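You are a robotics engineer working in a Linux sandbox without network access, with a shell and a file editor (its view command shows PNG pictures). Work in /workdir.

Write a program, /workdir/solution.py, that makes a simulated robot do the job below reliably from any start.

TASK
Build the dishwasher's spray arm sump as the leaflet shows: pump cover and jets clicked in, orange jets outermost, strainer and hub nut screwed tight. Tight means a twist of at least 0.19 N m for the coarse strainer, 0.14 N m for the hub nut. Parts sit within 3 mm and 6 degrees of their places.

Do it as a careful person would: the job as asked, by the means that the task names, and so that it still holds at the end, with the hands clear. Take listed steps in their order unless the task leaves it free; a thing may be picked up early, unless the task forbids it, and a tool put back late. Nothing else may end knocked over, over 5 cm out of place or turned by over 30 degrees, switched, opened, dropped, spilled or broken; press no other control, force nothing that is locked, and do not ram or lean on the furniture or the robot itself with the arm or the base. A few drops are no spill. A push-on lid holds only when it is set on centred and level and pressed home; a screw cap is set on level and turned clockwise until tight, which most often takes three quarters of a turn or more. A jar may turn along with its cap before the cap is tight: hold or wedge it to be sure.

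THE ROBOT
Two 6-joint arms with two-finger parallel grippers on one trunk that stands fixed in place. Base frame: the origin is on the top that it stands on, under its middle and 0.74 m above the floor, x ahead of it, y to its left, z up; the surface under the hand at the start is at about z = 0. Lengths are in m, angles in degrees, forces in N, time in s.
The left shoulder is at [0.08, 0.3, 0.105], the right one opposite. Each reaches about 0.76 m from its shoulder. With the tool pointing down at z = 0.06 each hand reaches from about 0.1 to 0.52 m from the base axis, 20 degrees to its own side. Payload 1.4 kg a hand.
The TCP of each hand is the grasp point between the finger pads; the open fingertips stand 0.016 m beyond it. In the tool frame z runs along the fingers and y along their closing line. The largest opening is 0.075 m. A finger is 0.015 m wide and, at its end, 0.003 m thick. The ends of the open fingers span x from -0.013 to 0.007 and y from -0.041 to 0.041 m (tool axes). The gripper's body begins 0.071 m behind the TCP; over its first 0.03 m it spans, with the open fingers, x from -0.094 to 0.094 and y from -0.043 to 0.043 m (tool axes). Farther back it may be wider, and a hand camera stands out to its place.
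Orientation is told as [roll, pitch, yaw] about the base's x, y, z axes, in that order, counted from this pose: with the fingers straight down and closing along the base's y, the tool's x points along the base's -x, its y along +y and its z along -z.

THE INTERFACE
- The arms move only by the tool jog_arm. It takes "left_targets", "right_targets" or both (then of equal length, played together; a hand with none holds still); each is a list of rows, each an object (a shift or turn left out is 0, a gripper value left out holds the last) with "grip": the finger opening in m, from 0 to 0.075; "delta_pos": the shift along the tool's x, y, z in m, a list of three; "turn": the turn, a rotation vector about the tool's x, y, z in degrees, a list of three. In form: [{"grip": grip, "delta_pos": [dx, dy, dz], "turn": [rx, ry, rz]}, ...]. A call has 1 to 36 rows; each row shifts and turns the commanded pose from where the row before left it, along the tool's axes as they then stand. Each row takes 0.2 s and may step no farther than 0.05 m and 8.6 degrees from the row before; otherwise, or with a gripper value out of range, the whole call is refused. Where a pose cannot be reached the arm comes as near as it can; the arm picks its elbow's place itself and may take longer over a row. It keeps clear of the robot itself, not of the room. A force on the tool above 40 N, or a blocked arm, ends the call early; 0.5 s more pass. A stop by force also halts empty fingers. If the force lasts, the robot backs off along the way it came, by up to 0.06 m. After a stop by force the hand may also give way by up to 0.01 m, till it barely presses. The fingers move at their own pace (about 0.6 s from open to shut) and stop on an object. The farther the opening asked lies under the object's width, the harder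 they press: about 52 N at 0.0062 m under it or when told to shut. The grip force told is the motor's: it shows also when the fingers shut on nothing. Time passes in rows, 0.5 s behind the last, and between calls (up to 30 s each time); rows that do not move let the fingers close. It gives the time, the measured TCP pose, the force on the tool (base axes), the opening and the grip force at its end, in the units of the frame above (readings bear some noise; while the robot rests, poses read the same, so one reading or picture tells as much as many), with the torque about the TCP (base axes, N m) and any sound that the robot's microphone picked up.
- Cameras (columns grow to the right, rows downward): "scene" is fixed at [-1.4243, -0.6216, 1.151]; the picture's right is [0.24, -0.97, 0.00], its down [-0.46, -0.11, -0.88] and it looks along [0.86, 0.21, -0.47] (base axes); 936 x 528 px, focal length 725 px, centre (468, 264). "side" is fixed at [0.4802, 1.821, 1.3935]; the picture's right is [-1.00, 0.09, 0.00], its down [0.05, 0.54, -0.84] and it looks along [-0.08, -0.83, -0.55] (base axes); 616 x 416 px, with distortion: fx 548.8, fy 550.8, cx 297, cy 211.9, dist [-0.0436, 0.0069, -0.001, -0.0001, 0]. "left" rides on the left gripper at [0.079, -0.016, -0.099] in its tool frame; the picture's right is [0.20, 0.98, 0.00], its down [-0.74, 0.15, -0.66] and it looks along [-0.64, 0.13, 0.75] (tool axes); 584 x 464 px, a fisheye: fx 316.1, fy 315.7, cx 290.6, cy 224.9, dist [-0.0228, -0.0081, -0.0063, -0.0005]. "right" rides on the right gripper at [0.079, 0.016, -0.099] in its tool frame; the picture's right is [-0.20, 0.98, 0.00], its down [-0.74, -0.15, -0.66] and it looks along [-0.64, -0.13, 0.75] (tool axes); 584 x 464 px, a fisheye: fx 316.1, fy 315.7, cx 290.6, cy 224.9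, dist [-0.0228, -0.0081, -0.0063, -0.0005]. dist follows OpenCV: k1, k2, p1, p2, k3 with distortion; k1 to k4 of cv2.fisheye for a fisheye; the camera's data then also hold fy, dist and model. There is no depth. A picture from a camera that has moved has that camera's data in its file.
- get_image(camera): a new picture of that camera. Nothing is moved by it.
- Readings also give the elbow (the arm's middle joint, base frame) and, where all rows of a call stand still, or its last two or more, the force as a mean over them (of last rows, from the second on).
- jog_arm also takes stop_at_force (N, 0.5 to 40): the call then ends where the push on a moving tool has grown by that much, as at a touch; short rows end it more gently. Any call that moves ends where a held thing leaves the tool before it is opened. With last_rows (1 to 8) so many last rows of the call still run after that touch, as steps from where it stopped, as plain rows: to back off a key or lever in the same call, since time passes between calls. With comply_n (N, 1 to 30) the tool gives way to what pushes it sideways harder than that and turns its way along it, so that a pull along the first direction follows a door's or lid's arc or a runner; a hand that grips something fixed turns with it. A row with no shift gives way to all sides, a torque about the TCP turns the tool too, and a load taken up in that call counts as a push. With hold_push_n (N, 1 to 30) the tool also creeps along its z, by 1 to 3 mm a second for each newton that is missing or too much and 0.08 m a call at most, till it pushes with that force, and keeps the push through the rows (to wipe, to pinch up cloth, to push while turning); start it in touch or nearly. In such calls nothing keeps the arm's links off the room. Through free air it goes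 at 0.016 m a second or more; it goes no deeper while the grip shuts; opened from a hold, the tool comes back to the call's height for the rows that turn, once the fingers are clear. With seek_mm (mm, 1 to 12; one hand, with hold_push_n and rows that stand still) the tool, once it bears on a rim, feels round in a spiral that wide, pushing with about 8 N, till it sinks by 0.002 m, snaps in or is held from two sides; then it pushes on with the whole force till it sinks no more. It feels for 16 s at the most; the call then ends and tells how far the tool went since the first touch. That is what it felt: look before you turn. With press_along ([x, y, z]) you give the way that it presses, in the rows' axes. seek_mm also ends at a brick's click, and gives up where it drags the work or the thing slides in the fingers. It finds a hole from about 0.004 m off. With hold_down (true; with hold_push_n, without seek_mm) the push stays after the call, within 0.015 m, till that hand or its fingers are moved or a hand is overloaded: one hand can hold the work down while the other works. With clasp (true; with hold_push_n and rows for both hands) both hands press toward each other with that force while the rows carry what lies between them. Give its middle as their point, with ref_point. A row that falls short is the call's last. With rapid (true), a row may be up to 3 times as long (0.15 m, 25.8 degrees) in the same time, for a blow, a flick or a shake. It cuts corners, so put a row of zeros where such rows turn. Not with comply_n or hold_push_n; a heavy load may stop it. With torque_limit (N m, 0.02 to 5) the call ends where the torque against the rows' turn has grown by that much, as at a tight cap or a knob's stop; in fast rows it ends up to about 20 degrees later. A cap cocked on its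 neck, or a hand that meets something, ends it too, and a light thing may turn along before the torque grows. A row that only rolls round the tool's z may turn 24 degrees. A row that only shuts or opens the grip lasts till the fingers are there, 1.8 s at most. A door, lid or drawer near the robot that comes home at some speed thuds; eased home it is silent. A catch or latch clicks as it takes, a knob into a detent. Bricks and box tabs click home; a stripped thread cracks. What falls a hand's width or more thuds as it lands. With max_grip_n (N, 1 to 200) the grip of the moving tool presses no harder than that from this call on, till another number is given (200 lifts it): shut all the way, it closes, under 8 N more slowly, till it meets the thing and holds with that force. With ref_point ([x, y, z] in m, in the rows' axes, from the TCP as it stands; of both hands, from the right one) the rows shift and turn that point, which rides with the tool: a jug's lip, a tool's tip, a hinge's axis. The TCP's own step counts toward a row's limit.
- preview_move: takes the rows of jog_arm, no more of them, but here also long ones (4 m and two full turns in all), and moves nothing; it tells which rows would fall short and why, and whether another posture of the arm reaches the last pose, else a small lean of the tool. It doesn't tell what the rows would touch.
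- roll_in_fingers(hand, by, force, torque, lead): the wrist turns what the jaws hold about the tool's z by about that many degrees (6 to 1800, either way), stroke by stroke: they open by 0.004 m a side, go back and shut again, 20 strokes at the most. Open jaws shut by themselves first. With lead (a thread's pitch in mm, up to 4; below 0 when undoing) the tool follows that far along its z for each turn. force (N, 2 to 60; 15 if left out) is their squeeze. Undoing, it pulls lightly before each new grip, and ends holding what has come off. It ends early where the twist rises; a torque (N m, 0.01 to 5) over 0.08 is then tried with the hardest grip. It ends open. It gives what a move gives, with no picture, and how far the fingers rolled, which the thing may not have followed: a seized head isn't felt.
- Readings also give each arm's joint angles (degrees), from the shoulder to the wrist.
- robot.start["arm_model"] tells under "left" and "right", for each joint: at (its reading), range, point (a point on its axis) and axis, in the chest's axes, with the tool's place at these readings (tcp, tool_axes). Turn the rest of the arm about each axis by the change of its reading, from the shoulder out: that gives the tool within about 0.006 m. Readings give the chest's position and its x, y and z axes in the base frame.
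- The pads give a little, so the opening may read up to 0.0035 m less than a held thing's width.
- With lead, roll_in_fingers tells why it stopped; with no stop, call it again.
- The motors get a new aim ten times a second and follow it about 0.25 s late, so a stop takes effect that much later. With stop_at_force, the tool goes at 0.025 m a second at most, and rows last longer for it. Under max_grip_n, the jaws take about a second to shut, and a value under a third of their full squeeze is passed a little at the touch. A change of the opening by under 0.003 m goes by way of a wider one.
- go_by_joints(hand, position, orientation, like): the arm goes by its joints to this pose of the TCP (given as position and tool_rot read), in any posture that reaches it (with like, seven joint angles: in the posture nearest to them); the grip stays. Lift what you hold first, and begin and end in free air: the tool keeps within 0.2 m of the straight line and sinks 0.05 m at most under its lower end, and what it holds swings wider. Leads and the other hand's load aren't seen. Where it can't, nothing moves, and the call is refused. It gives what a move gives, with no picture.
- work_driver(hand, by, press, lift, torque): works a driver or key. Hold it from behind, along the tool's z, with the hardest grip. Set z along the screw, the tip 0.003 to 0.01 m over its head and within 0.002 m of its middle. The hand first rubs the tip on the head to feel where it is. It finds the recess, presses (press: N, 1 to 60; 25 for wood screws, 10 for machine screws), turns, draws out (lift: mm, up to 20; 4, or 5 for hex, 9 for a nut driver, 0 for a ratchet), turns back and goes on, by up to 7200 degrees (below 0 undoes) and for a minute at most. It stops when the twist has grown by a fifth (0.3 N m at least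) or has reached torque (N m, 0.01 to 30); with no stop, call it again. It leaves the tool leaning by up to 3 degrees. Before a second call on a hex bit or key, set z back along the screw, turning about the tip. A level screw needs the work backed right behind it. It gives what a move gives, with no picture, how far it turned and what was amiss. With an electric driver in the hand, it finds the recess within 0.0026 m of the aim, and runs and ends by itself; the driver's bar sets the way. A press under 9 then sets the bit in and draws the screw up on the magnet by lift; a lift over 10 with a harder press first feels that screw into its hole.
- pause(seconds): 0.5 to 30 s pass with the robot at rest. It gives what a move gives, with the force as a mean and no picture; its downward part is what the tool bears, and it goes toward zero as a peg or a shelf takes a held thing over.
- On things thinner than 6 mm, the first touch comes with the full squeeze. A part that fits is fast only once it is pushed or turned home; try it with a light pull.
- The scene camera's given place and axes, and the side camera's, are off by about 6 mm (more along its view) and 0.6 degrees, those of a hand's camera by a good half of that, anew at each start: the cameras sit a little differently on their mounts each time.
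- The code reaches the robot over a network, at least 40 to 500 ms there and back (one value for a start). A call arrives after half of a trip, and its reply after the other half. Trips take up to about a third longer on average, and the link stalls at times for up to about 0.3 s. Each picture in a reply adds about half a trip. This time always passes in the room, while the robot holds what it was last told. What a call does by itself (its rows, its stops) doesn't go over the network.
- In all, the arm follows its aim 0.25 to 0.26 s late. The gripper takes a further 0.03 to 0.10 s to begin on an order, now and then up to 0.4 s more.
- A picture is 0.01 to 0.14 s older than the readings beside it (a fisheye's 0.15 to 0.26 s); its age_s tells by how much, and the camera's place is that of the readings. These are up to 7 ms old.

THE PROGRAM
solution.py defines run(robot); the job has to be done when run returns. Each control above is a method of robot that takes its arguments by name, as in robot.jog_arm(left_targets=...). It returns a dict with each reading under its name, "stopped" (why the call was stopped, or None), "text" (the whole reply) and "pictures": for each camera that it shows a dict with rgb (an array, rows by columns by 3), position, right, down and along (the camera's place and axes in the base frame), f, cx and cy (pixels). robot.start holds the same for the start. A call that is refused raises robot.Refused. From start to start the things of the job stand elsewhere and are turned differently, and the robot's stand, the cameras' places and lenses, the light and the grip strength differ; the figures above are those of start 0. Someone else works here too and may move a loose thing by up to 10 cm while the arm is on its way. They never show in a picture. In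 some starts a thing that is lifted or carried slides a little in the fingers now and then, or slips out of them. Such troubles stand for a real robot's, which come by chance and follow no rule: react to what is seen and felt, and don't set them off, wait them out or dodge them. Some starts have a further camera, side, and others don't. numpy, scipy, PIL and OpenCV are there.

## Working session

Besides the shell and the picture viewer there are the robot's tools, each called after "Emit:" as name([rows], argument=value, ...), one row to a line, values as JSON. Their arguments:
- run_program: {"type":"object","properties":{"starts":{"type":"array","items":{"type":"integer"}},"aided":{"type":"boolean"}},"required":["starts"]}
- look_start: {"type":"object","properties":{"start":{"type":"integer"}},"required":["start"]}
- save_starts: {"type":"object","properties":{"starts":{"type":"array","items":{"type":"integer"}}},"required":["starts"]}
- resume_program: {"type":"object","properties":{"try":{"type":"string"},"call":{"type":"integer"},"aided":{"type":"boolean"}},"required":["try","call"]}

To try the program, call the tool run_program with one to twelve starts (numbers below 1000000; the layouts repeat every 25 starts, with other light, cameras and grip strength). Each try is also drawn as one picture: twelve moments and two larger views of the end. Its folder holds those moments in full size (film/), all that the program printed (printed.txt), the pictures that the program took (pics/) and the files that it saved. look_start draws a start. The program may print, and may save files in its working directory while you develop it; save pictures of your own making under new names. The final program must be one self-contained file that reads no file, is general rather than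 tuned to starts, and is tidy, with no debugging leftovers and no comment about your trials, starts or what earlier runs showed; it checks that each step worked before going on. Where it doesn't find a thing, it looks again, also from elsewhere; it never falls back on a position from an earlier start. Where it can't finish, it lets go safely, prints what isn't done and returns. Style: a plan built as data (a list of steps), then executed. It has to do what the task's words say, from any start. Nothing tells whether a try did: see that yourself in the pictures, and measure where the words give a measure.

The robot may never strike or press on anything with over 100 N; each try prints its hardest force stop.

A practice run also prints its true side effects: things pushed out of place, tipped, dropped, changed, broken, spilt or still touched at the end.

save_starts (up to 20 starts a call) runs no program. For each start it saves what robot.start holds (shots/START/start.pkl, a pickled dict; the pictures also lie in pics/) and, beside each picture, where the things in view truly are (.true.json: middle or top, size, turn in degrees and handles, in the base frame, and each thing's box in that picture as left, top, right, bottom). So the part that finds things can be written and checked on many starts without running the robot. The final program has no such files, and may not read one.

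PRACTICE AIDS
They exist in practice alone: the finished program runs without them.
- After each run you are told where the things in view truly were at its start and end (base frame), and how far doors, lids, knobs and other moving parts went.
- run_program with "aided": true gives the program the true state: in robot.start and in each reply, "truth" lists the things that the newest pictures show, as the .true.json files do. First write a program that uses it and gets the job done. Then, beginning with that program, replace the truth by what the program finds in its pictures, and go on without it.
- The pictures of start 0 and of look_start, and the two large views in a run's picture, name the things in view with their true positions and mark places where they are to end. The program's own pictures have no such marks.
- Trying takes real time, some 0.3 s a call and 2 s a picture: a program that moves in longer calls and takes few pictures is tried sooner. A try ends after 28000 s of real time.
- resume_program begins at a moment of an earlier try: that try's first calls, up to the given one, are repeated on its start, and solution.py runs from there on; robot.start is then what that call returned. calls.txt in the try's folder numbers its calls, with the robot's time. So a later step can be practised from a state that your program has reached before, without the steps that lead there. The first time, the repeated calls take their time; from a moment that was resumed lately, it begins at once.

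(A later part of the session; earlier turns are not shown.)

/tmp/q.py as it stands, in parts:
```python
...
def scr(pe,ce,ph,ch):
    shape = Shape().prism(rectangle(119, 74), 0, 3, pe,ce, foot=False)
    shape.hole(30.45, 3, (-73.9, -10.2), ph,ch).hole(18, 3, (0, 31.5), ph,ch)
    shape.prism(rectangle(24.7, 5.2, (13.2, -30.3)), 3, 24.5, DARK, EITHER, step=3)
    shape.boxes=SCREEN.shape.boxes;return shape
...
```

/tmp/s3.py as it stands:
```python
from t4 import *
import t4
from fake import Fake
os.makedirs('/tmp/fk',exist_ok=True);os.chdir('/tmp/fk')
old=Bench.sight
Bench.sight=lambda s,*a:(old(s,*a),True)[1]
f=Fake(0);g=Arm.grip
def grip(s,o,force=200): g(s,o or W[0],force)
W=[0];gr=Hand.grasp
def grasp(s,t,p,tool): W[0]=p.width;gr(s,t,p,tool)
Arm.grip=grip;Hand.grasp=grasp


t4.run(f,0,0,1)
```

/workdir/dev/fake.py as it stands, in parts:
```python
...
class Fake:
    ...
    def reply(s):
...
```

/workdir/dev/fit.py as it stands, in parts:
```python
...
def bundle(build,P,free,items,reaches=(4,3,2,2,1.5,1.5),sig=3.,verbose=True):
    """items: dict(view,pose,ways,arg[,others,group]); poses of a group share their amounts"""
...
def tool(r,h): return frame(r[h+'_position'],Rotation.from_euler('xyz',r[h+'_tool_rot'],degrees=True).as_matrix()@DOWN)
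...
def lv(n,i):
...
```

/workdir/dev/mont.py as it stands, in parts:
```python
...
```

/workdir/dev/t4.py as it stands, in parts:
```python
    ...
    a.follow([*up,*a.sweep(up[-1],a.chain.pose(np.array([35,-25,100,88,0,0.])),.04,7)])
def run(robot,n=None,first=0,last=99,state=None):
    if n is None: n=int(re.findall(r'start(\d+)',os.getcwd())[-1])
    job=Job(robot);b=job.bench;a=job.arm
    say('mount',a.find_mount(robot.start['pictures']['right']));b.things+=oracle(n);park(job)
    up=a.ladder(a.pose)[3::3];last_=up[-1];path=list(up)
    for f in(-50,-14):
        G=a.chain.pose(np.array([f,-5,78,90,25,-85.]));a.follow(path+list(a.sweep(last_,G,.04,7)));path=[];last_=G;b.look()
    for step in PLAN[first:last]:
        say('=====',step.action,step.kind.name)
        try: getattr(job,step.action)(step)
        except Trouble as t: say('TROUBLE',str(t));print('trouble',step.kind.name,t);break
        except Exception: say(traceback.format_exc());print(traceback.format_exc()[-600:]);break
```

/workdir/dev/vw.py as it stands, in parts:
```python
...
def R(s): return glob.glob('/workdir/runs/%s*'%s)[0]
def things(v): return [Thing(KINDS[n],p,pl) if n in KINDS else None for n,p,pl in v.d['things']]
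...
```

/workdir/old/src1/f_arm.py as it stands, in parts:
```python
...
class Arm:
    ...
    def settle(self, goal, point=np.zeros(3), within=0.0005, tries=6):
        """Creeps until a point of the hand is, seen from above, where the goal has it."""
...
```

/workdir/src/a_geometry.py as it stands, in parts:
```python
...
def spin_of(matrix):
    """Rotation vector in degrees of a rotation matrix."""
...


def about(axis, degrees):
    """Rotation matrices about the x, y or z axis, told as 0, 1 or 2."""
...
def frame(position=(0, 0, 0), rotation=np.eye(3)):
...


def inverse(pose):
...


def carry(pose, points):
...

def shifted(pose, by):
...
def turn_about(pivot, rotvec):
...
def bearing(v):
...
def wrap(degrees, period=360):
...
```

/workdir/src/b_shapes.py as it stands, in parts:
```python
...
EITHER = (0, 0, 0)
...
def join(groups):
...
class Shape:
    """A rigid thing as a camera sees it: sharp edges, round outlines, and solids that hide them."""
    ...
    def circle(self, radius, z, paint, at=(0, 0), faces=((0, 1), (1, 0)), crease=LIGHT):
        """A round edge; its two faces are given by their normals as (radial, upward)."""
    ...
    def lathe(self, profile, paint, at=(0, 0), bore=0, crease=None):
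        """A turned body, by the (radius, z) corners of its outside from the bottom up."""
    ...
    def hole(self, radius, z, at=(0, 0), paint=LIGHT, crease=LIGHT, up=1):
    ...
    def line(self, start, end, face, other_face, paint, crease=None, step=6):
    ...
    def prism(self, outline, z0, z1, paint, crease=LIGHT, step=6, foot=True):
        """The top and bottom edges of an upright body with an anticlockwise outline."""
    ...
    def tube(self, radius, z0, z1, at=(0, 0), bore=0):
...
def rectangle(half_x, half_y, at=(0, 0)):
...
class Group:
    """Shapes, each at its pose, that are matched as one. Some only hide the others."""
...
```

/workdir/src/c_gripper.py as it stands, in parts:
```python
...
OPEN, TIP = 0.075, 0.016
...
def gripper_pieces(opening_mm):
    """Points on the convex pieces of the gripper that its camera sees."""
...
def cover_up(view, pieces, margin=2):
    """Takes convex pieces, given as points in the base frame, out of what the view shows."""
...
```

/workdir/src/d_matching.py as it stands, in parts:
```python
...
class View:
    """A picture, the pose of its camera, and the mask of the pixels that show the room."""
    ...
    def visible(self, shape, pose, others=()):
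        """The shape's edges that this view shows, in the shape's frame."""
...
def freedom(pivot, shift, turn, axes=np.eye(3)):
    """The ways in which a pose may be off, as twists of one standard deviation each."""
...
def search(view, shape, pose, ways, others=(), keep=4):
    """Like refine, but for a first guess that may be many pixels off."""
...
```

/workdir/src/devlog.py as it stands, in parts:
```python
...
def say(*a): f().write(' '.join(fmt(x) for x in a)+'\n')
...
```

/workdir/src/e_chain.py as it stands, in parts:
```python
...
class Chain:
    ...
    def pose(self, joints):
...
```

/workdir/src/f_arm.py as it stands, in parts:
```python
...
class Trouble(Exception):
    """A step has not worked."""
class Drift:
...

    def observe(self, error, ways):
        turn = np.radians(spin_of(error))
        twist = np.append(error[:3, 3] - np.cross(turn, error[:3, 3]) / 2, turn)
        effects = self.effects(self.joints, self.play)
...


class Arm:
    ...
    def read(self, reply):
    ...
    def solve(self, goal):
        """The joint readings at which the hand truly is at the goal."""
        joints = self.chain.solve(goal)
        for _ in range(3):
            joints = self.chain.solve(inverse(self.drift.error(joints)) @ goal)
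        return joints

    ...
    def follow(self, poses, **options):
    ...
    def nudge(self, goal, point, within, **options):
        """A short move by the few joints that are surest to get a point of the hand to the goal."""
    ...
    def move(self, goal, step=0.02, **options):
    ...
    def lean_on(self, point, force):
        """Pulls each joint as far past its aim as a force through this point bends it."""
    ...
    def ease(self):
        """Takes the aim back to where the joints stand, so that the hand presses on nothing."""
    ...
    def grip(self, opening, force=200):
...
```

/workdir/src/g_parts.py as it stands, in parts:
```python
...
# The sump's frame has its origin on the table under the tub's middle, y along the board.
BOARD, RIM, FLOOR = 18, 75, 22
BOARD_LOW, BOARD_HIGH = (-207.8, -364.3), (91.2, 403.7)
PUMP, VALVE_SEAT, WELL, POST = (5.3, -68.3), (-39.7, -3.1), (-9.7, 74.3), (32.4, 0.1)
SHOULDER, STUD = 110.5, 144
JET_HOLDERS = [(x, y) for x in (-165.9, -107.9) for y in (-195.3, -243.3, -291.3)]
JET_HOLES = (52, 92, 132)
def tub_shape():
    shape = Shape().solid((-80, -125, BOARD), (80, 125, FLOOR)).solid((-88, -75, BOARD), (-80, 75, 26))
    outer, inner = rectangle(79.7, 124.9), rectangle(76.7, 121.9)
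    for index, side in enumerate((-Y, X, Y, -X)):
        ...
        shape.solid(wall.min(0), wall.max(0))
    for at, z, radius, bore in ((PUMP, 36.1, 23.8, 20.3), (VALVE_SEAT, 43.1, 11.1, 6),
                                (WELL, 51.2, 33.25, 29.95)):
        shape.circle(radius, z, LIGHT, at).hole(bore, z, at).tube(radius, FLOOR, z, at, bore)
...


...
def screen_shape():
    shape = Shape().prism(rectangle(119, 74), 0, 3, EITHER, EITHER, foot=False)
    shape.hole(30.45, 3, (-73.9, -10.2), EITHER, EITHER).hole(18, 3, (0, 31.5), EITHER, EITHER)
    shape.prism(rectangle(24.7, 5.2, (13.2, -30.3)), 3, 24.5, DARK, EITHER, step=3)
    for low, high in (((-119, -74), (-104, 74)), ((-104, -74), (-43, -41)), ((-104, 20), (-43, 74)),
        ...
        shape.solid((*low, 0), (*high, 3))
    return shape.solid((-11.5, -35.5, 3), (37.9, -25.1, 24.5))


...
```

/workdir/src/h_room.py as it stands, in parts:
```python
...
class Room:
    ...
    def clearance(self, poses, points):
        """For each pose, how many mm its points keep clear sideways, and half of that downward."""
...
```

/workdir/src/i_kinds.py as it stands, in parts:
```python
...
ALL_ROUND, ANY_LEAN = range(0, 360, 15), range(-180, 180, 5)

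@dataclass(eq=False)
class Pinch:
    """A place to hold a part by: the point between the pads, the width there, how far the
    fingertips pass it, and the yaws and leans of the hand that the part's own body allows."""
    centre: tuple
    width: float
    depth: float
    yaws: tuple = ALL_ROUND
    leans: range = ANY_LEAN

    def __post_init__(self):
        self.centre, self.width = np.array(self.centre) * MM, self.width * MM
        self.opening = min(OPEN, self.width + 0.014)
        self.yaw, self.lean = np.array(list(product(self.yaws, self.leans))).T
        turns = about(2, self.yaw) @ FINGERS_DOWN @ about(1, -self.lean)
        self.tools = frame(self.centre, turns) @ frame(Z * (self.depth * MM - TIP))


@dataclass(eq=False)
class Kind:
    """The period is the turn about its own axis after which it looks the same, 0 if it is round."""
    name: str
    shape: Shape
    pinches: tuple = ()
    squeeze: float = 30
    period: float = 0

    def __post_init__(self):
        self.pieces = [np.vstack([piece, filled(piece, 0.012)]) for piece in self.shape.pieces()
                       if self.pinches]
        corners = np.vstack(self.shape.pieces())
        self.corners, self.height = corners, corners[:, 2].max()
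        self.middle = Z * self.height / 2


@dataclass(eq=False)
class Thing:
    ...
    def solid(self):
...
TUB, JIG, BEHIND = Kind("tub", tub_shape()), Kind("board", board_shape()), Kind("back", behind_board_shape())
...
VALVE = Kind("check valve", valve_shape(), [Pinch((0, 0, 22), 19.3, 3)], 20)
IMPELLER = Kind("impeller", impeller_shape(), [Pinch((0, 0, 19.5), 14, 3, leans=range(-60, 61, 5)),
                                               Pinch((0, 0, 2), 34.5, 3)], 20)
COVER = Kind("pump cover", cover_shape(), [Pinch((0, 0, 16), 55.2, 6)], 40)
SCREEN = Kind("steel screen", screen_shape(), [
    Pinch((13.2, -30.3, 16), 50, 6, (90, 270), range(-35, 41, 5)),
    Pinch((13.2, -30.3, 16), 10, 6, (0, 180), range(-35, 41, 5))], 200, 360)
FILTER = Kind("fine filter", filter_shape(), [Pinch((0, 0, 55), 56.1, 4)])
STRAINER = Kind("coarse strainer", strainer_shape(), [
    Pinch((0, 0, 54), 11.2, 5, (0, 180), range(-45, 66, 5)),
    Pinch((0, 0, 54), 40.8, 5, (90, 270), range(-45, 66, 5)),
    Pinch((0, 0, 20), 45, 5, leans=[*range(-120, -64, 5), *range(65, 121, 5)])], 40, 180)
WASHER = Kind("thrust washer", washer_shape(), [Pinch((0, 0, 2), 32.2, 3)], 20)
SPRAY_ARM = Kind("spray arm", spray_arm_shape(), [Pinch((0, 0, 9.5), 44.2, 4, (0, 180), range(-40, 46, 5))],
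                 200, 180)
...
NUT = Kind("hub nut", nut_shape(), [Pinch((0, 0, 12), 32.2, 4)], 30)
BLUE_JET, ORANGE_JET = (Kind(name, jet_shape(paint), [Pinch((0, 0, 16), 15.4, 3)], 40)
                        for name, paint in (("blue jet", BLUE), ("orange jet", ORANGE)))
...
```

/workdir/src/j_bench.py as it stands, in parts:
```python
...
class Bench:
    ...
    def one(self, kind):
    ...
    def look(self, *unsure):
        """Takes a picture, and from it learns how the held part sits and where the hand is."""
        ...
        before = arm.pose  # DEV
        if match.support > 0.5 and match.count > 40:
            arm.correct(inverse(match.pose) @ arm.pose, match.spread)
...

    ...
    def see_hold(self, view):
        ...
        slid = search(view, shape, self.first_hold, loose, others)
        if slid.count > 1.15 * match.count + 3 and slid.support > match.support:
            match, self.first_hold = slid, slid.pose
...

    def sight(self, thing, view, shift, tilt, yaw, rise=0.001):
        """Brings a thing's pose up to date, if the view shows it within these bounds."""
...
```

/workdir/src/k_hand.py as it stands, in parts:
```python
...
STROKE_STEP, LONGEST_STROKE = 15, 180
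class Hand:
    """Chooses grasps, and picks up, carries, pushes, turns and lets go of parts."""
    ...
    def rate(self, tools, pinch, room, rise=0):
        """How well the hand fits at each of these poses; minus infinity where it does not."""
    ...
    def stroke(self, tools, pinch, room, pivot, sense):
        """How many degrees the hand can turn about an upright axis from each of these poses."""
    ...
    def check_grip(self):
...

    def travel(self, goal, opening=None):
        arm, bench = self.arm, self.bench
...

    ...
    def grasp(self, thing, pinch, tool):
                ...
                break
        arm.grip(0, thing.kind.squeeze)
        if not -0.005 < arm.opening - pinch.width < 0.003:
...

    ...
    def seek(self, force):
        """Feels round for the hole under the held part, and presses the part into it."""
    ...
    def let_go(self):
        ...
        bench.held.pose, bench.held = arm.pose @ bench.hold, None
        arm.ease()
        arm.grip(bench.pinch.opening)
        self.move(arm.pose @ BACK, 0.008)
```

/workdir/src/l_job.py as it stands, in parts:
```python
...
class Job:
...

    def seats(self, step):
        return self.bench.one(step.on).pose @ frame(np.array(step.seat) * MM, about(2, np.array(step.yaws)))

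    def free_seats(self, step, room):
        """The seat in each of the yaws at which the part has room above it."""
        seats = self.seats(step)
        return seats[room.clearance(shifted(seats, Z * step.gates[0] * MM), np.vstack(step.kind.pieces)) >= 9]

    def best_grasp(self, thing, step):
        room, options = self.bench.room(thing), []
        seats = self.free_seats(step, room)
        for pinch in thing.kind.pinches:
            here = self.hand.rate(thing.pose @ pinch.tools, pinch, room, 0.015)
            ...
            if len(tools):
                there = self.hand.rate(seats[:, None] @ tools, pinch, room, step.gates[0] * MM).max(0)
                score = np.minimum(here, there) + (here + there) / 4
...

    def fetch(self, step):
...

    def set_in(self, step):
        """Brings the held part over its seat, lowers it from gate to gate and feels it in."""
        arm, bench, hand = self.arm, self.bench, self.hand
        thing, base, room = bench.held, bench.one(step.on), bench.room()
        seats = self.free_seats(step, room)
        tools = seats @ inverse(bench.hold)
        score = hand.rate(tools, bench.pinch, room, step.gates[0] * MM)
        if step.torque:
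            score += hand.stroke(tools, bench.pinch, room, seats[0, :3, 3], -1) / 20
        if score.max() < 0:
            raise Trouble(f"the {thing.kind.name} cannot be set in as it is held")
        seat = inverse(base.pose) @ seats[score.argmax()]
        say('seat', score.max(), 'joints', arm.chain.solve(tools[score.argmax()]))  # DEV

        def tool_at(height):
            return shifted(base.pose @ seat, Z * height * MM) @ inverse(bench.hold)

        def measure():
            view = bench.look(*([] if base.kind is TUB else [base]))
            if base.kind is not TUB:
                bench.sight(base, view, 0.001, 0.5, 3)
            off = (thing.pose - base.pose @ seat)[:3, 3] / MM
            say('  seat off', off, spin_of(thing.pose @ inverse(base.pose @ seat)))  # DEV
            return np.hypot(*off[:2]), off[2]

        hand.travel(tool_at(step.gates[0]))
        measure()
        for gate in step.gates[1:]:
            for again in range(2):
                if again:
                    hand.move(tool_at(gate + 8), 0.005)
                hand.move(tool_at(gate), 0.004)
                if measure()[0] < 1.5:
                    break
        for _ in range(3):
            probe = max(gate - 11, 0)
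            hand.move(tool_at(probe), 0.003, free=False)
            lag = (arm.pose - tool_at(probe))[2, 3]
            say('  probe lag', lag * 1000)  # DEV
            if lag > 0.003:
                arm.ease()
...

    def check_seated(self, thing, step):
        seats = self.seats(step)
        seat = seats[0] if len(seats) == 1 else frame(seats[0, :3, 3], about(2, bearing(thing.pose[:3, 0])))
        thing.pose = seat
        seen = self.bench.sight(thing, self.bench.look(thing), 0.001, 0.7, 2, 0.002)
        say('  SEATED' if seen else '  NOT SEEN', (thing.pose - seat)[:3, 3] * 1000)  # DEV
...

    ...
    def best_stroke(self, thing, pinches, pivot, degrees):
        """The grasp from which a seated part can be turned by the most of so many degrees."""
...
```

```bash
cd /workdir; sed -i "s/^V={.*/V={'E':scr(EITHER,EITHER,EITHER,EITHER),'L':scr(EITHER,LIGHT,EITHER,LIGHT)}/; s/, foot=False)/)/" /tmp/q.py; dev/py /tmp/q.py; dev/py vw.py 011_start30 104 109 111 117 z
```

```text
84 E 0.76 195 [-0.7 -0.1 0.7] [-0.1 0.1 -0.1] [-3.4 4.6 0.6] L 0.76 190 [-0.6 -0.0 0.5] [-0.2 0.0 -0.3] [-3.5 4.3 0.7]
86 E 0.74 188 [-1.0 -0.1 1.0] [0.2 0.1 0.2] [1.0 0.1 -1.0] L 0.69 174 [-0.7 -0.2 0.9] [-0.2 -0.1 -0.3] [0.5 0.3 -1.0]
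88 E 0.68 170 [-0.4 -0.1 0.5] [-0.1 -0.1 -0.2] [0.2 1.0 -1.5] L 0.66 165 [0.1 -0.2 0.1] [0.1 -0.0 0.0] [-0.4 0.8 -1.4]
90 E 0.80 201 [-0.7 -0.1 0.6] [0.0 0.2 -0.0] [0.2 0.7 -1.3] L 0.73 182 [-0.6 -0.1 0.5] [0.0 0.2 -0.0] [0.1 0.7 -1.3]
92 E 0.71 178 [0.1 -0.0 -0.2] [0.3 0.3 0.4] [-1.4 0.2 -1.0] L 0.70 175 [0.1 -0.0 -0.3] [0.3 0.2 0.4] [-1.4 0.2 -1.0]
98 E 0.84 128 [-0.7 -0.2 0.2] [0.4 5.3 -0.4] [0.8 0.7 -1.7] L 0.83 127 [-0.7 -0.2 0.2] [0.4 5.3 -0.4] [0.8 0.7 -1.7]
100 E 0.81 207 [-0.6 -0.0 0.4] [-0.1 0.1 -0.2] [-0.4 2.5 0.7] L 0.79 202 [-0.5 -0.0 0.4] [-0.2 0.1 -0.3] [-0.4 2.3 0.7]
102 E 0.78 201 [-0.8 -0.1 0.7] [-0.1 0.2 -0.3] [0.3 0.3 -0.7] L 0.72 185 [-0.5 -0.2 0.5] [-0.2 0.1 -0.3] [0.0 0.1 -0.7]
104 E 0.79 202 [-0.9 0.0 0.7] [0.0 0.3 -0.1] [-0.1 0.4 -1.5] L 0.71 180 [-0.6 0.1 0.6] [-0.0 0.2 -0.1] [-0.4 0.5 -1.4]
106 E 0.86 218 [-0.8 -0.0 0.7] [0.0 0.2 -0.1] [0.2 0.1 -1.7] L 0.77 194 [-0.7 -0.0 0.5] [0.0 0.2 -0.0] [0.1 0.1 -1.6]
109 E 0.89 226 [-0.8 -0.2 0.7] [-0.0 0.3 -0.1] [0.2 0.6 -1.1] L 0.78 199 [-0.7 -0.2 0.6] [-0.0 0.2 -0.0] [0.0 0.6 -1.1]
111 E 0.84 213 [-0.8 -0.0 0.6] [0.0 0.3 -0.0] [-1.3 0.3 -1.3] L 0.74 188 [-0.7 0.0 0.6] [0.1 0.2 0.0] [-1.4 0.3 -1.2]
115 E 0.88 152 [-0.8 0.0 0.6] [-0.1 0.1 -0.2] [-0.5 1.3 -1.1] L 0.88 152 [-0.8 0.0 0.6] [-0.1 0.1 -0.2] [-0.5 1.3 -1.1]
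117 E 0.83 209 [0.4 -0.4 -0.4] [-0.0 0.1 0.0] [-2.6 0.4 -1.6] L 0.83 209 [0.4 -0.4 -0.4] [-0.0 0.1 0.0] [-2.6 0.4 -1.6]
124 E 0.90 152 [-0.5 -0.0 0.2] [-0.1 8.6 -0.9] [0.2 0.6 -2.4] L 0.90 152 [-0.5 -0.0 0.2] [-0.1 8.6 -0.9] [0.1 0.6 -2.4]
```

View /tmp/a.png

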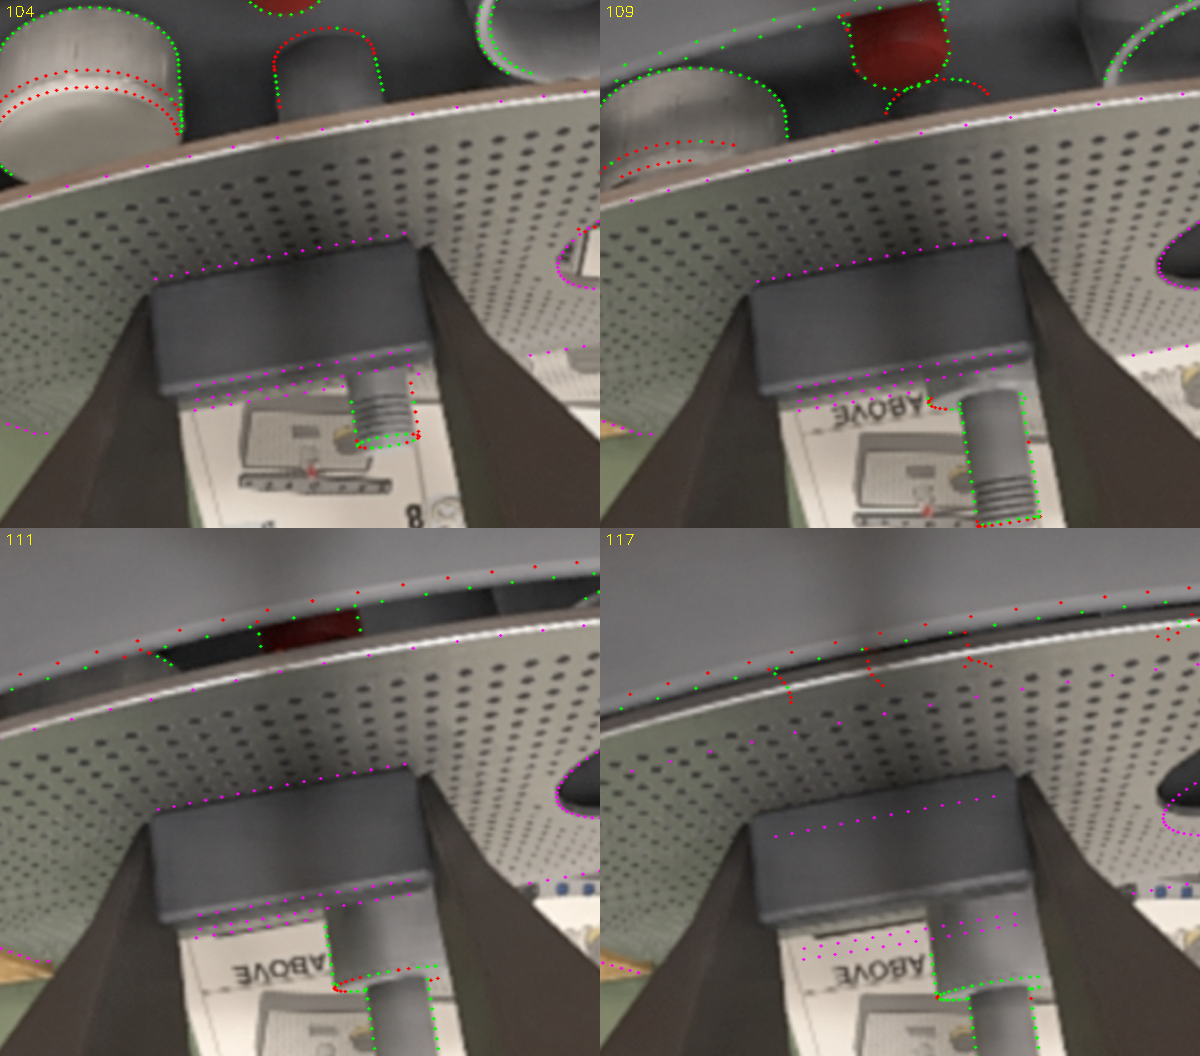

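```bash
cd /workdir; cat > /tmp/q2.py <<'E'
from vw import *
def tub(P,a):
    if a=='screen':
        shape=Shape().prism(rectangle(P['sx'],P['sy']),0,P['st'],EITHER,EITHER,foot=False)
        o=rectangle(P['fx'],P['fy'])
        for p,q in zip(o,o[1:]+o[:1]): shape.line((*p,0),(*q,0),(q[1]-p[1],p[0]-q[0],0),-Z,EITHER)
        shape.hole(P['h1'],P['st'],(P['h1x'],P['h1y']),EITHER,EITHER).hole(P['h2'],P['st'],(0,P['h2y']),EITHER,EITHER)
        h=rectangle(P['hx'],P['hy'],(P['hcx'],P['hcy']));shape.prism(h,P['st'],P['hz'],DARK,EITHER,step=3)
        shape.boxes=SCREEN.shape.boxes[:-1];return shape.solid((P['hcx']-P['hx']+.4,P['hcy']-P['hy']+.4,3),(P['hcx']+P['hx']-.4,P['hcy']+P['hy']-.4,P['hz']-.4))
    shape = Shape().solid((-80, -125, BOARD), (80, 125, FLOOR)).solid((-88, -75, BOARD), (-80, 75, 26))
    outer, inner,foot = rectangle(P['ox'],P['oy']), rectangle(P['ix'],P['iy']),rectangle(P['bx'],P['by'])
    for index, side in enumerate((-Y, X, Y, -X)):
        ends, trim = (index, (index + 1) % 4), 6 * np.cross(Z, side)
        for corners, z, faces, paint, crease in (
                (outer, P['rim'], (Z, side), GREY, LIGHT), (inner, P['rim'], (Z, -side), LIGHT, LIGHT),
                (foot, BOARD, (side, -Z), GREY, None)):
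            start, end = (np.append(corners[i], z) for i in ends)
            shape.line(start + trim, end - trim, *faces, paint, crease,step=6.01)
        wall = np.array([(*outer[ends[0]], BOARD), (*inner[ends[1]], P['rim'])])
        shape.solid(wall.min(0), wall.max(0))
    for at, z, radius, bore in (((P['px'],P['py']), P['pz'], 23.8, 20.3), ((P['vx'],P['vy']), P['vz'], 11.1, 6),((P['wx'],P['wy']), P['wz'], 33.25, 29.95)):
        shape.circle(radius, z, LIGHT, at).hole(bore, z, at).tube(radius, FLOOR, z, at, bore)
    shape.lathe([(P['r1'], FLOOR), (P['r1'], P['z1']), (P['r2'], P['z1']), (P['r2'], P['z2'])], EITHER, (P['tx'],P['ty']), crease=LIGHT)
    return Group([(shape,np.eye(4)),(JIG.shape,np.eye(4))])
P=dict(ox=79.7,oy=124.9,ix=76.7,iy=121.9,bx=79.7,by=124.9,rim=75,px=5.3,py=-68.3,pz=36.1,vx=-39.7,vy=-3.1,vz=43.1,wx=-9.7,wy=74.3,wz=51.2,r1=16,z1=110.5,r2=8,z2=144,tx=32.4,ty=.1)
S=dict(sx=118.5,sy=73.5,st=3,fx=119,fy=74,h1=30.45,h1x=-73.9,h1y=-10.2,h2=18,h2y=31.5,hx=24.7,hy=5.2,hcx=13.2,hcy=-30.3,hz=24)
items=[];sitems=[]
for r,last in(('011_start25',93),('011_start30',112),('010_start25',200)):
  r=R(r)
  for f in sorted(glob.glob(r+'/v/*.pkl')):
    n=int(f[-8:-4]);v=lv(r,n);T=things(v);h=v.d['held'];tb=[t for t in T if t and t.kind is TUB][0];sc=[t for t in T if t and t.kind is SCREEN][0]
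    if n<last and len(v.visible(*tb.solid).point)>120:
        items.append(dict(view=v,pose=tb.pose,ways=freedom(v.eye,.002,.5),others=[t.solid for t in T if t and t.kind.pinches]))
    if n<last and (h is not None and T[h] is sc or np.linalg.norm(v.d['tool'][:3,3]-sc.middle)<.2):
        w=lv(r,n);pose=sc.pose
        if h is not None:
            w.free[:]=View(dict(rgb=v.rgb,f=v.lens.focal[0],cx=v.lens.centre[0],cy=v.lens.centre[1],position=[0,0,0],right=X,down=Y,along=Z)).free
            cover_up(w,[carry(v.d['tool'],p) for p in gripper_pieces(round(v.d['opening']/MM))])
        m=search(w,tub(S,'screen'),pose,freedom(sc.middle,.002,1),[tb.solid])
        if m.support>.6: sitems.append(dict(view=w,pose=m.pose,ways=freedom(sc.middle,.002,1),others=[tb.solid],arg='screen'))
print(len(items),len(sitems))
bundle(tub,S,[k for k in S if k not in('fx',)],sitems,reaches=(3,2,2,1.5,1.5),sig=1.)
bundle(tub,P,[k for k in P if k not in('by',)],items,reaches=(3,2,2,1.5,1.5),sig=1.)
E
time dev/py /tmp/q2.py
```

```text
64 23
sx=118.40(0.28) sy=73.60(0.19) st=2.84(0.23) fy=74.44(0.39) h1=30.29(0.08) h1x=-73.48(0.19) h1y=-11.42(0.13) h2=18.03(0.10) h2y=31.09(0.21) hx=24.29(0.15) hy=4.52(0.09) hcx=12.90(0.19) hcy=-30.71(0.17) hz=24.14(0.23)
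support [0.84, 0.78, 0.8, 0.81, 0.79, 0.81, 0.87, 0.83, 0.86, 0.86, 0.84, 0.84, 0.86, 0.88, 0.84, 0.84, 0.9, 0.92, 0.87, 0.77, 0.78, 0.79, 0.78]
ox=79.78(0.06) oy=124.80(0.13) ix=76.97(0.06) iy=121.09(0.14) bx=78.82(0.16) rim=75.38(0.10) px=5.33(0.04) py=-68.28(0.11) pz=36.43(0.14) vx=-39.77(0.05) vy=-2.87(0.10) vz=43.51(0.14) wx=-9.63(0.06) wy=74.48(0.10) wz=51.94(0.12) r1=16.07(0.02) z1=110.45(0.12) r2=7.97(0.02) z2=144.35(0.09) tx=32.66(0.06) ty=0.09(0.10)
support [0.82, 0.68, 0.64, 0.59, 0.61, 0.73, 0.71, 0.72, 0.73, 0.73, 0.73, 0.7, 0.76, 0.78, 0.69, 0.72, 0.73, 0.7, 0.67, 0.55, 0.87, 0.73, 0.72, 0.69, 0.67, 0.69, 0.72, 0.79, 0.77, 0.75, 0.74, 0.76, 0.74, 0.74, 0.68, 0.76, 0.81, 0.66, 0.66, 0.59, 0.73, 0.75, 0.73, 0.7, 0.72, 0.59, 0.83, 0.63, 0.61, 0.59, 0.63, 0.74, 0.73, 0.72, 0.71, 0.71, 0.69, 0.74, 0.73, 0.71, 0.73, 0.8, 0.68, 0.69]
real	0m14.416s
user	0m19.216s
sys	0m0.943s
```

```bash
cd /workdir; python - <<'E'
p='src/g_parts.py';s=open(p).read()
s=s.replace("BOARD, RIM, FLOOR = 18, 75, 22","BOARD, RIM, FLOOR = 18, 75.3, 22")
s=s.replace("(5.3, -68.3), (-39.7, -3.1), (-9.7, 74.3), (32.4, 0.1)","(5.3, -68.3), (-39.7, -2.9), (-9.6, 74.4), (32.6, 0.1)")
s=s.replace("110.5, 144\n","110.5, 144.3\n").replace("rectangle(79.7, 124.9), rectangle(76.7, 121.9)","rectangle(79.7, 124.8), rectangle(76.9, 121.4)")
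s=s.replace("(PUMP, 36.1, 23.8, 20.3), (VALVE_SEAT, 43.1, 11.1, 6)","(PUMP, 36.4, 23.8, 20.3), (VALVE_SEAT, 43.4, 11.1, 6)").replace("(WELL, 51.2,","(WELL, 51.8,")
s=s.replace("rectangle(119, 74), 0, 3, EITHER, EITHER, foot=False)","rectangle(118.7, 73.8), 0, 3, EITHER, EITHER)")
s=s.replace("(30.45, 3, (-73.9, -10.2)","(30.3, 3, (-73.7, -10.7)").replace("(18, 3, (0, 31.5)","(18, 3, (0, 31.5)")
s=s.replace("rectangle(24.7, 5.2, (13.2, -30.3)), 3, 24.5,","rectangle(24.4, 4.6, (13, -30.4)), 3, 24.1,").replace("(-11.5, -35.5, 3), (37.9, -25.1, 24.5)","(-11.4, -35, 3), (37.4, -25.8, 24.1)")
open(p,'w').write(s)
E
cat > /tmp/q.py <<'E'
from vw import *
for r,ns in(('011_start25',(84,86,88,90,92,98)),('011_start30',(100,102,104,106,109,111,115,117,124))):
  r=R(r);h0=lv(r,ns[0]).d['hold']
  for n in ns:
    v=lv(r,n);T=things(v);h=v.d['held'];tool=v.d['tool'];f=v.free.copy()
    marks=[t for t in T if t and t.placed and t is not T[h]]
    ms=search(v,Group([t.solid for t in marks]),np.eye(4),freedom(v.eye,.0015,.4));tool=inverse(ms.pose)@tool
    v.pose=v.d['mount'];v.free[:]=View(dict(rgb=v.rgb,f=v.lens.focal[0],cx=v.lens.centre[0],cy=v.lens.centre[1],position=[0,0,0],right=X,down=Y,along=Z)).free
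    cover_up(v,gripper_pieces(round(v.d['opening']/MM)))
    oth=[(Group([t.solid for i,t in enumerate(T) if t and i!=h]),inverse(tool))]
    tr=[t for t in v.d['truth'] if 'screen' in t['name']][0];tb=[t for t in v.d['truth'] if 'dishwasher s' in t['name']]
    off=np.array(tb[0]['centre'])-[.431,-.160,.083] if tb else 0
    c=carry(h0,SCREEN.pinches[0].centre);out=[n,ms.support]
    m=search(v,SCREEN.shape,h0,freedom(c,(.004,.0006,.004),(1.5,6,1.5)),oth)
    out+=['%.2f %d'%(m.support,m.count),(carry(m.pose,SCREEN.pinches[0].centre)-c)*1000,spin_of(m.pose@inverse(h0)),(carry(tool@m.pose,SCREEN.middle)-tr['centre']+off)*1000]
    print(' '.join(devlog.fmt(x) for x in out))
E
dev/py /tmp/q.py
```

```text
84 0.73 0.78 200 [-0.4 -0.0 -0.0] [-0.1 0.1 -0.1] [-4.0 4.5 1.7]
86 0.69 0.74 190 [-0.8 -0.1 0.6] [0.2 0.2 0.2] [0.3 -0.3 -0.5]
88 0.63 0.73 185 [-0.5 0.0 0.3] [0.1 0.2 0.0] [0.2 1.0 -1.2]
90 0.67 0.81 202 [-0.3 -0.2 -0.1] [-0.0 0.3 0.0] [-0.8 0.6 -0.7]
92 0.54 0.79 198 [-0.1 -0.4 -0.7] [0.2 0.5 0.1] [-1.9 0.1 -0.4]
98 0.61 0.79 126 [-0.2 -0.3 -0.5] [0.5 5.4 -0.1] [-0.9 0.7 -1.3]
100 0.90 0.81 211 [-0.4 -0.0 0.1] [-0.0 0.1 -0.0] [-0.6 1.4 -1.2]
102 0.68 0.80 209 [-0.7 -0.1 0.5] [0.1 0.2 0.1] [0.2 -0.2 -0.3]
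104 0.64 0.80 204 [-0.6 -0.1 0.3] [0.0 0.3 -0.0] [-0.8 0.3 -1.0]
106 0.66 0.87 219 [-0.4 -0.3 -0.1] [-0.1 0.3 -0.0] [-0.8 0.1 -1.0]
109 0.66 0.88 225 [-0.4 -0.5 -0.0] [-0.1 0.3 -0.1] [-0.8 0.7 -0.5]
111 0.57 0.85 214 [-0.0 -0.5 -0.7] [0.0 0.5 0.0] [-3.2 -0.1 -0.5]
115 0.67 0.87 152 [-0.6 -0.2 0.2] [-0.1 0.2 -0.1] [-1.5 1.1 -0.9]
117 0.51 0.78 196 [0.7 -0.5 -0.7] [-0.1 0.1 -0.0] [-3.6 0.4 -1.1]
124 0.68 0.88 151 [-0.2 -0.1 -0.3] [0.1 8.6 -0.7] [-1.3 0.6 -2.0]
```

```bash
cd /workdir; python - <<'E'
p='src/g_parts.py';s=open(p).read()
s=s.replace("rectangle(118.7, 73.8)","rectangle(119, 74)").replace("(-73.7, -10.7)","(-73.8, -10.2)").replace("rectangle(24.4, 4.6, (13, -30.4)), 3, 24.1,","rectangle(24.5, 4.8, (13.1, -30.2)), 3, 24.3,")
open(p,'w').write(s)

p='src/f_arm.py';s=open(p).read()
s=s.replace('''    def observe(self, error, ways):
        turn''','''    def shaken(self):
        """A push may have shifted the board, which all is measured from."""
        self.covariance[:6, :6] += np.diag(np.array([0.001, 0.001, 0, 0, 0, 0.001]) ** 2)

    def observe(self, error, ways):
        ways = np.vstack([ways, freedom(self.chain.pose(self.joints)[:3, 3], 0.0003, 0.08)])
        turn''')
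open(p,'w').write(s)

p='src/j_bench.py';s=open(p).read()
s=s.replace("if match.support > 0.5 and match.count > 40:","if match.count > 30 and match.support > (0.4 if match.count > 100 else 0.5):")
s=s.replace("if slid.count > 1.15 * match.count + 3 and slid.support > match.support:","if slid.count > 1.15 * match.count + 3 and slid.support > max(match.support, 0.45):")
open(p,'w').write(s)

p='src/i_kinds.py';s=open(p).read()
a=s.index('@dataclass\nclass Step')
s=s[:a]+'''@dataclass
class Step:
    """What is done with a part, and where its foot belongs, in mm in the frames of the things that
    it goes into. Heights are over that seat: at the gates the hand stops and looks, at the entry
    the part meets its hole, which has so much play, and under the depth it counts as in."""
    action: str
    kind: Kind
    seat: dict
    gates: tuple = ()
    entry: float = 0
    play: float = 1
    depth: float = 2.5
    yaws: tuple = ALL_ROUND
    rest: float = 0
    push: float = 6
    torque: float = 0


HUB = {TUB: (*POST, SHOULDER + 4)}
PLAN = [
    Step("insert", VALVE, {TUB: (*VALVE_SEAT, 30.5)}, (38, 20), 13, 2),
    Step("insert", IMPELLER, {TUB: (*PUMP, 26)}, (38, 20), 14),
    Step("click", COVER, {TUB: (*PUMP, 29)}, (44, 16), 7.5, push=18),
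    Step("insert", SCREEN, {TUB: (0, 0, 68.7)}, (98, 52, 26), 6.5, 1.5, 3, yaws=(-90,)),
    Step("insert", FILTER, {TUB: (*WELL, 26), SCREEN: (-74, -10, -42.7)}, (72, 54), 46, 1.5),
    Step("screw", STRAINER, {FILTER: (0, 0, 22)}, (64, 47), 40, 2, 14, rest=6, torque=0.19),
    Step("insert", WASHER, {TUB: (*POST, SHOULDER)}, (56, 40), 34, depth=9, rest=7),
    Step("insert", SPRAY_ARM, HUB, (52, 36), 30),
    Step("align", SPRAY_ARM, HUB, yaws=(90,)),
    Step("screw", NUT, {TUB: (*POST, SHOULDER + 20.5)}, (36, 20), 13.5, depth=11, rest=6, torque=0.14),
    *(Step("click", ORANGE_JET if hole == JET_HOLES[-1] else BLUE_JET, {SPRAY_ARM: (side * hole, 0, 8.2)},
           (30, 14), 8, 0.8, push=15) for hole in JET_HOLES for side in (1, -1)),
    Step("align", SPRAY_ARM, HUB, yaws=(90,)),
]
'''
open(p,'w').write(s)

p='src/k_hand.py';s=open(p).read()
s=s.replace('''    def travel(self''','''    def settle(self, goal, point, within):
        """Creeps to a goal near by, till the readings put a point of the hand there."""
        for _ in range(5):
            miss = self.arm.miss(goal, point, within)
            say('  miss', miss * np.repeat(within, (2, 1, 2, 1)) * [1000, 1000, 1000, 1, 1, 1], 'way', self.arm.way, 'fr', self.arm.friction * 10)  # DEV
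            if np.abs(miss).max() < 1:
                return True
            self.arm.nudge(goal, point, within)
            self.check_grip()
        return np.abs(self.arm.miss(goal, point, within)).max() < 2

    def travel(self''')
a=s.index("        for _ in range(3):\n            self.move(thing.pose @ tool, 0.005)");b=s.index("        arm.grip(0, thing")
s=s[:a]+'''        self.move(thing.pose @ tool @ frame(-Z * 0.003), 0.005)
        bench.sight(thing, bench.look(thing), 0.0007, 0.5, 1, 0.0005)
        if not self.settle(thing.pose @ tool, Z * TIP, (0.0012, 0.001, 2, 3)):
            raise Trouble(f"the fingers do not get round the {thing.kind.name}")
'''+s[b:]
s=s.replace("        arm.ease()\n        arm.grip(bench","        arm.drift.shaken()\n        arm.ease()\n        arm.grip(bench")
open(p,'w').write(s)

p='src/l_job.py';s=open(p).read()
a=s.index("    def seats(");b=s.index("    def free_seats")
s=s[:a]+'''    def seats(self, step):
        turns = about(2, np.array(step.yaws))
        seats = [self.bench.one(kind).pose @ frame(np.array(at) * MM, turns) for kind, at in step.seat.items()]
        return frame(np.mean(seats, axis=0)[:, :3, 3], seats[0][:, :3, :3])

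'''+s[b:]
s=s.replace('''        seats = self.seats(step)
        return seats[room.clearance(shifted(seats, Z * step.gates[0] * MM), np.vstack(step.kind.pieces)) >= 9]''','''        above = shifted(self.seats(step), Z * step.gates[0] * MM)
        return np.flatnonzero(room.clearance(above, np.vstack(step.kind.pieces)) >= 9)''')
s=s.replace('"""The seat in each of the yaws at which the part has room above it."""','"""The numbers of the yaws at which the part has room above its seat."""')
s=s.replace("        seats = self.free_seats(step, room)\n        for pinch","        seats = self.seats(step)[self.free_seats(step, room)]\n        for pinch")
s=s.replace("there = self.hand.rate(seats[:, None] @ tools, pinch, room, step.gates[0] * MM).max(0)","there = self.hand.rate(seats[:, None] @ tools, pinch, room, step.gates[1] * MM).max(0)")
a=s.index("    def set_in(");b=s.index("    def check_seated")
s=s[:a]+'''    def set_in(self, step):
        """Brings the held part over its seat, lowers it from gate to gate and feels it in."""
        arm, bench, hand = self.arm, self.bench, self.hand
        thing, room = bench.held, bench.room()
        free = self.free_seats(step, room)
        seats = self.seats(step)[free]
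        tools = seats @ inverse(bench.hold)
        score = hand.rate(tools, bench.pinch, room, step.gates[1] * MM)
        if step.torque:
            score += hand.stroke(tools, bench.pinch, room, seats[0, :3, 3], -1) / 20
        if score.max() < 0:
            raise Trouble(f"the {thing.kind.name} cannot be set in as it is held")
        chosen = free[score.argmax()]
        within = (step.play * MM / 2, 0.0015, 1, 0.4 if len(step.yaws) == 1 else 6)
        loose = [bench.one(kind) for kind in step.seat if kind is not TUB]
        say('seat', score.max(), 'joints', arm.chain.solve(tools[score.argmax()]))  # DEV

        def tool_at(height):
            return shifted(self.seats(step)[chosen], Z * height * MM) @ inverse(bench.hold)

        def height_now():
            return (arm.pose @ bench.hold - self.seats(step)[chosen])[2, 3] / MM

        def measure():
            view = bench.look(*loose)
            for base in loose:
                bench.sight(base, view, 0.001, 0.5, 3)
            seat = self.seats(step)[chosen]  # DEV
            say('  seat off', (thing.pose - seat)[:3, 3] / MM, spin_of(thing.pose @ inverse(seat)))  # DEV

        def lower(height):
            if height_now() > height + 12:
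                hand.move(tool_at(height + 6), 0.005)
            hand.settle(tool_at(height), bench.hold[:3, 3], within)

        ladder = arm.ladder(tool_at(step.gates[1]))
        hand.travel(ladder[min(len(ladder) - 1, round((step.gates[0] - step.gates[1]) / 10))])
        measure()
        for gate in step.gates[1:]:
            hand.move(tool_at(gate + 3), 0.005)
            measure()
            lower(gate)
            measure()
            lower(gate - 1)
        for _ in range(3):
            lower(step.entry + 2.5)
            probe = max(step.entry - 6, step.rest - 3)
            arm.nudge(tool_at(probe), bench.hold[:3, 3], within, free=False)
            say('  probe', probe, 'got', height_now())  # DEV
            if height_now() > step.entry - 2.5:
                arm.ease()
                measure()  # DEV
                hand.seek(step.push)
                say('  sought', height_now())  # DEV
            if height_now() > step.rest + 5:
                hand.move(tool_at(step.rest + 3), 0.004, free=False)
            arm.nudge(tool_at(step.rest - 2), bench.hold[:3, 3], within, free=False)
            say('  down', height_now())  # DEV
            if step.action == "click":
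                arm.lean_on(self.seats(step)[chosen, :3, 3], -Z * step.push)
            arm.ease()
            measure()
            if height_now() < step.depth:
                return
            hand.move(tool_at(step.gates[-1] + 3), 0.005, free=False)
            measure()
            lower(step.gates[-1])
            measure()
        raise Trouble(f"the {thing.kind.name} does not go in")

'''+s[b:]
s=s.replace('''        thing.pose = seat
        seen = self.bench.sight(thing, self.bench.look(thing), 0.001, 0.7, 2, 0.002)''','''        thing.pose = seat
        seen = self.bench.sight(thing, self.bench.look(thing), 0.0015, 0.7, 2, 0.002)''')
open(p,'w').write(s)

p='dev/t4.py';s=open(p).read()
s=s.replace("def run(robot","""def screw_test(job,step):
    arm,bench,hand=job.arm,job.bench,job.hand
    thing=job.fetch(step);job.set_in(step);pivot=thing.pose[:3,3]
    degrees=-hand.stroke(arm.pose[None],bench.pinch,bench.room(),pivot,-1)[0];total=0;end=False
    for _ in range(9):
        start=shifted(arm.pose,-Z*.003);b0=bearing(thing.pose[:3,0]);done=0
        while done>degrees and not end:
            st=15 if arm.torque[2]<.25 else 3;nxt=max(degrees,done-st)
            ok=arm.follow([turn_about(pivot,Z*x)@start for x in np.linspace(done,nxt,4)[1:]],free=False);done=nxt
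            say('   TW cmd',total+done,'got',total+wrap(bearing((arm.pose@bench.hold)[:3,0])-b0+90)-90,'Tz',float(arm.torque[2]),'z',(arm.pose@bench.hold)[2,3]*1000)
            end=arm.torque[2]>1.1 or 'crack' in arm.reply['text'] or not ok
        bench.look();total+=done;hand.let_go()
        bench.sight(thing,bench.look(thing),.001,.7,6,.002)
        if end: break
        degrees,grasp=job.best_stroke(thing,thing.kind.pinches[:2],pivot,-LONGEST_STROKE);hand.grasp(thing,*grasp)
    job.check_seated(thing,step)
Job.screw=screw_test
def run(robot""")
s=s.replace("    job=Job(robot)","    if n>=55: first=6\n    elif n>=50: last=6\n    job=Job(robot)")
open(p,'w').write(s)
E
sed -i 's/t4.run(f,0,0,1)/t4.run(f,0,0,1);t4.run(Fake(0),0,6,7)/' /tmp/s3.py; time dev/py /tmp/s3.py; tail -30 /tmp/fk/dev.txt | cut -c1-200
```

```text
trouble check valve the check valve does not go in
  seat off [-0.3 -1.6 34.2] [1.2 0.3 -1.9]
  miss [0.3 1.6 5.8 -1.2 -0.3 1.9] way [-1.0 1.0 1.0 -1.0 1.0 -1.0] fr [3.2 10.0 6.4 6.3 4.8 7.0]
    c80 r t34 [459.4 -157.0 176.9] w32.2 g0 F [0.0 0.0 0.0] T[0.00 0.00 0.00] lag [-0.3 1.0 0.7 -0.7 0.4 -0.7]  
  miss [0.6 0.0 -12.1 -1.5 0.6 -2.9] way [-1.0 -1.0 1.0 -1.0 1.0 1.0] fr [3.2 7.1 6.4 6.3 4.8 4.9]
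    c81 r t36 [459.8 -156.9 164.7] w32.2 g0 F [0.0 0.0 0.0] T[0.00 0.00 0.00] lag [-0.3 -0.7 0.6 -0.6 0.5 0.5]  
  miss [0.5 -0.0 0.1 -0.7 -0.4 -4.5] way [-1.0 -1.0 1.0 -1.0 1.0 1.0] fr [3.2 7.1 6.4 6.3 4.8 4.9]
  hold 0.03 2 0.07 5 centre [-0.0 -0.0 13.0] turn [0.0 -0.1 0.0]
  look 82 0.13 79 moved [0.0 0.0 0.0] [0.0 0.0 0.0] resid [31.2 3.1 15.0] 
  seat off [-0.5 0.0 39.9] [0.7 0.4 4.5]
  miss [0.5 -0.0 -0.9 -0.7 -0.4 -4.5] way [-1.0 -1.0 1.0 -1.0 1.0 1.0] fr [3.2 7.1 6.4 6.3 4.8 4.9]
  miss [0.5 -0.0 -3.4 -0.7 -0.4 -4.5] way [-1.0 -1.0 1.0 -1.0 1.0 1.0] fr [3.2 7.1 6.4 6.3 4.8 4.9]
    c83 r t37 [459.8 -157.3 161.3] w32.2 g0 F [0.0 0.0 0.0] T[0.00 0.00 0.00] lag [-0.3 -0.7 0.6 -0.6 0.5 0.5]  
  miss [0.5 0.3 0.0 -1.1 -0.1 -3.3] way [-1.0 -1.0 1.0 -1.0 1.0 -1.0] fr [3.2 7.1 6.4 6.3 4.8 3.4]
    c84 r t38 [460.4 -156.6 161.3] w32.2 g0 F [0.0 0.0 0.0] T[0.00 0.00 0.00] lag [-0.3 -0.7 0.6 -0.6 0.5 -0.3]  
  miss [-0.1 -0.4 0.0 -0.7 -0.3 -4.5] way [-1.0 -1.0 1.0 -1.0 1.0 1.0] fr [3.2 7.1 6.4 6.3 4.8 2.4]
    c85 r t40 [459.9 -157.2 152.8] w32.2 g0 F [0.0 0.0 0.0] T[0.00 0.00 0.00] lag [-0.3 -0.7 0.6 -0.6 0.5 0.2]  
  probe 28 got 27.99
    c86 r t42 [460.4 -156.0 127.4] w32.2 g0 F [0.0 0.0 0.0] T[0.00 0.00 0.00] lag [-0.3 -0.6 0.5 -0.6 0.4 0.2]  
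    c87 r t43 [460.3 -156.4 129.1] w32.2 g0 F [0.0 0.0 0.0] T[0.00 0.00 0.00] lag [-0.3 -0.6 0.5 -0.6 0.4 0.2]  
  down 4.43
    c88 r t44 [460.6 -155.3 128.1] w32.2 g0 F [0.0 0.0 0.0] T[0.00 0.00 0.00] lag [-0.3 -0.6 0.5 -0.6 0.4 0.2]  
  hold 0.00 0 0.10 4 centre [-0.0 -0.0 13.0] turn [0.0 0.0 0.0]
  look 89 0.10 60 moved [0.0 0.0 0.0] [0.0 0.0 0.0] resid [19.0 40.6 -22.5] 
  seat off [0.1 0.9 3.4] [-0.9 -0.2 -1.9]
    c90 r t45 [460.4 -154.5 127.0] w32.2 g0 F [0.0 0.0 0.0] T[0.00 0.00 0.00] lag [-0.3 -0.6 0.5 -0.6 0.4 0.2]  
    c91 r t45 [460.4 -154.5 127.0] w46.2 g0 F [0.0 0.0 0.0] T[0.00 0.00 0.00] lag [-0.3 -0.6 0.5 -0.6 0.4 0.2] {'max_grip_n': 200} 
    c92 r t47 [453.3 -144.2 152.8] w46.2 g0 F [0.0 0.0 0.0] T[0.00 0.00 0.00] lag [-0.3 -0.7 0.7 -0.7 0.4 0.2]  
  look 93 0.09 96 moved [0.0 0.0 0.0] [0.0 0.0 0.0] resid [10.6 9.1 -15.5] 
  sight thrust washer 0.04 3 by [-2.3 -21.0 -1.3] [-0.5 0.3 -1.6] at [461.2 -180.6 111.1] 
  SEATED [0.0 0.0 0.0]
real	0m11.953s
user	0m18.036s
sys	0m0.213s
```

```bash
cd /workdir; cat solution.py
```

```text
import sys;sys.path.insert(0,'/workdir/dev')
from t4 import run
```

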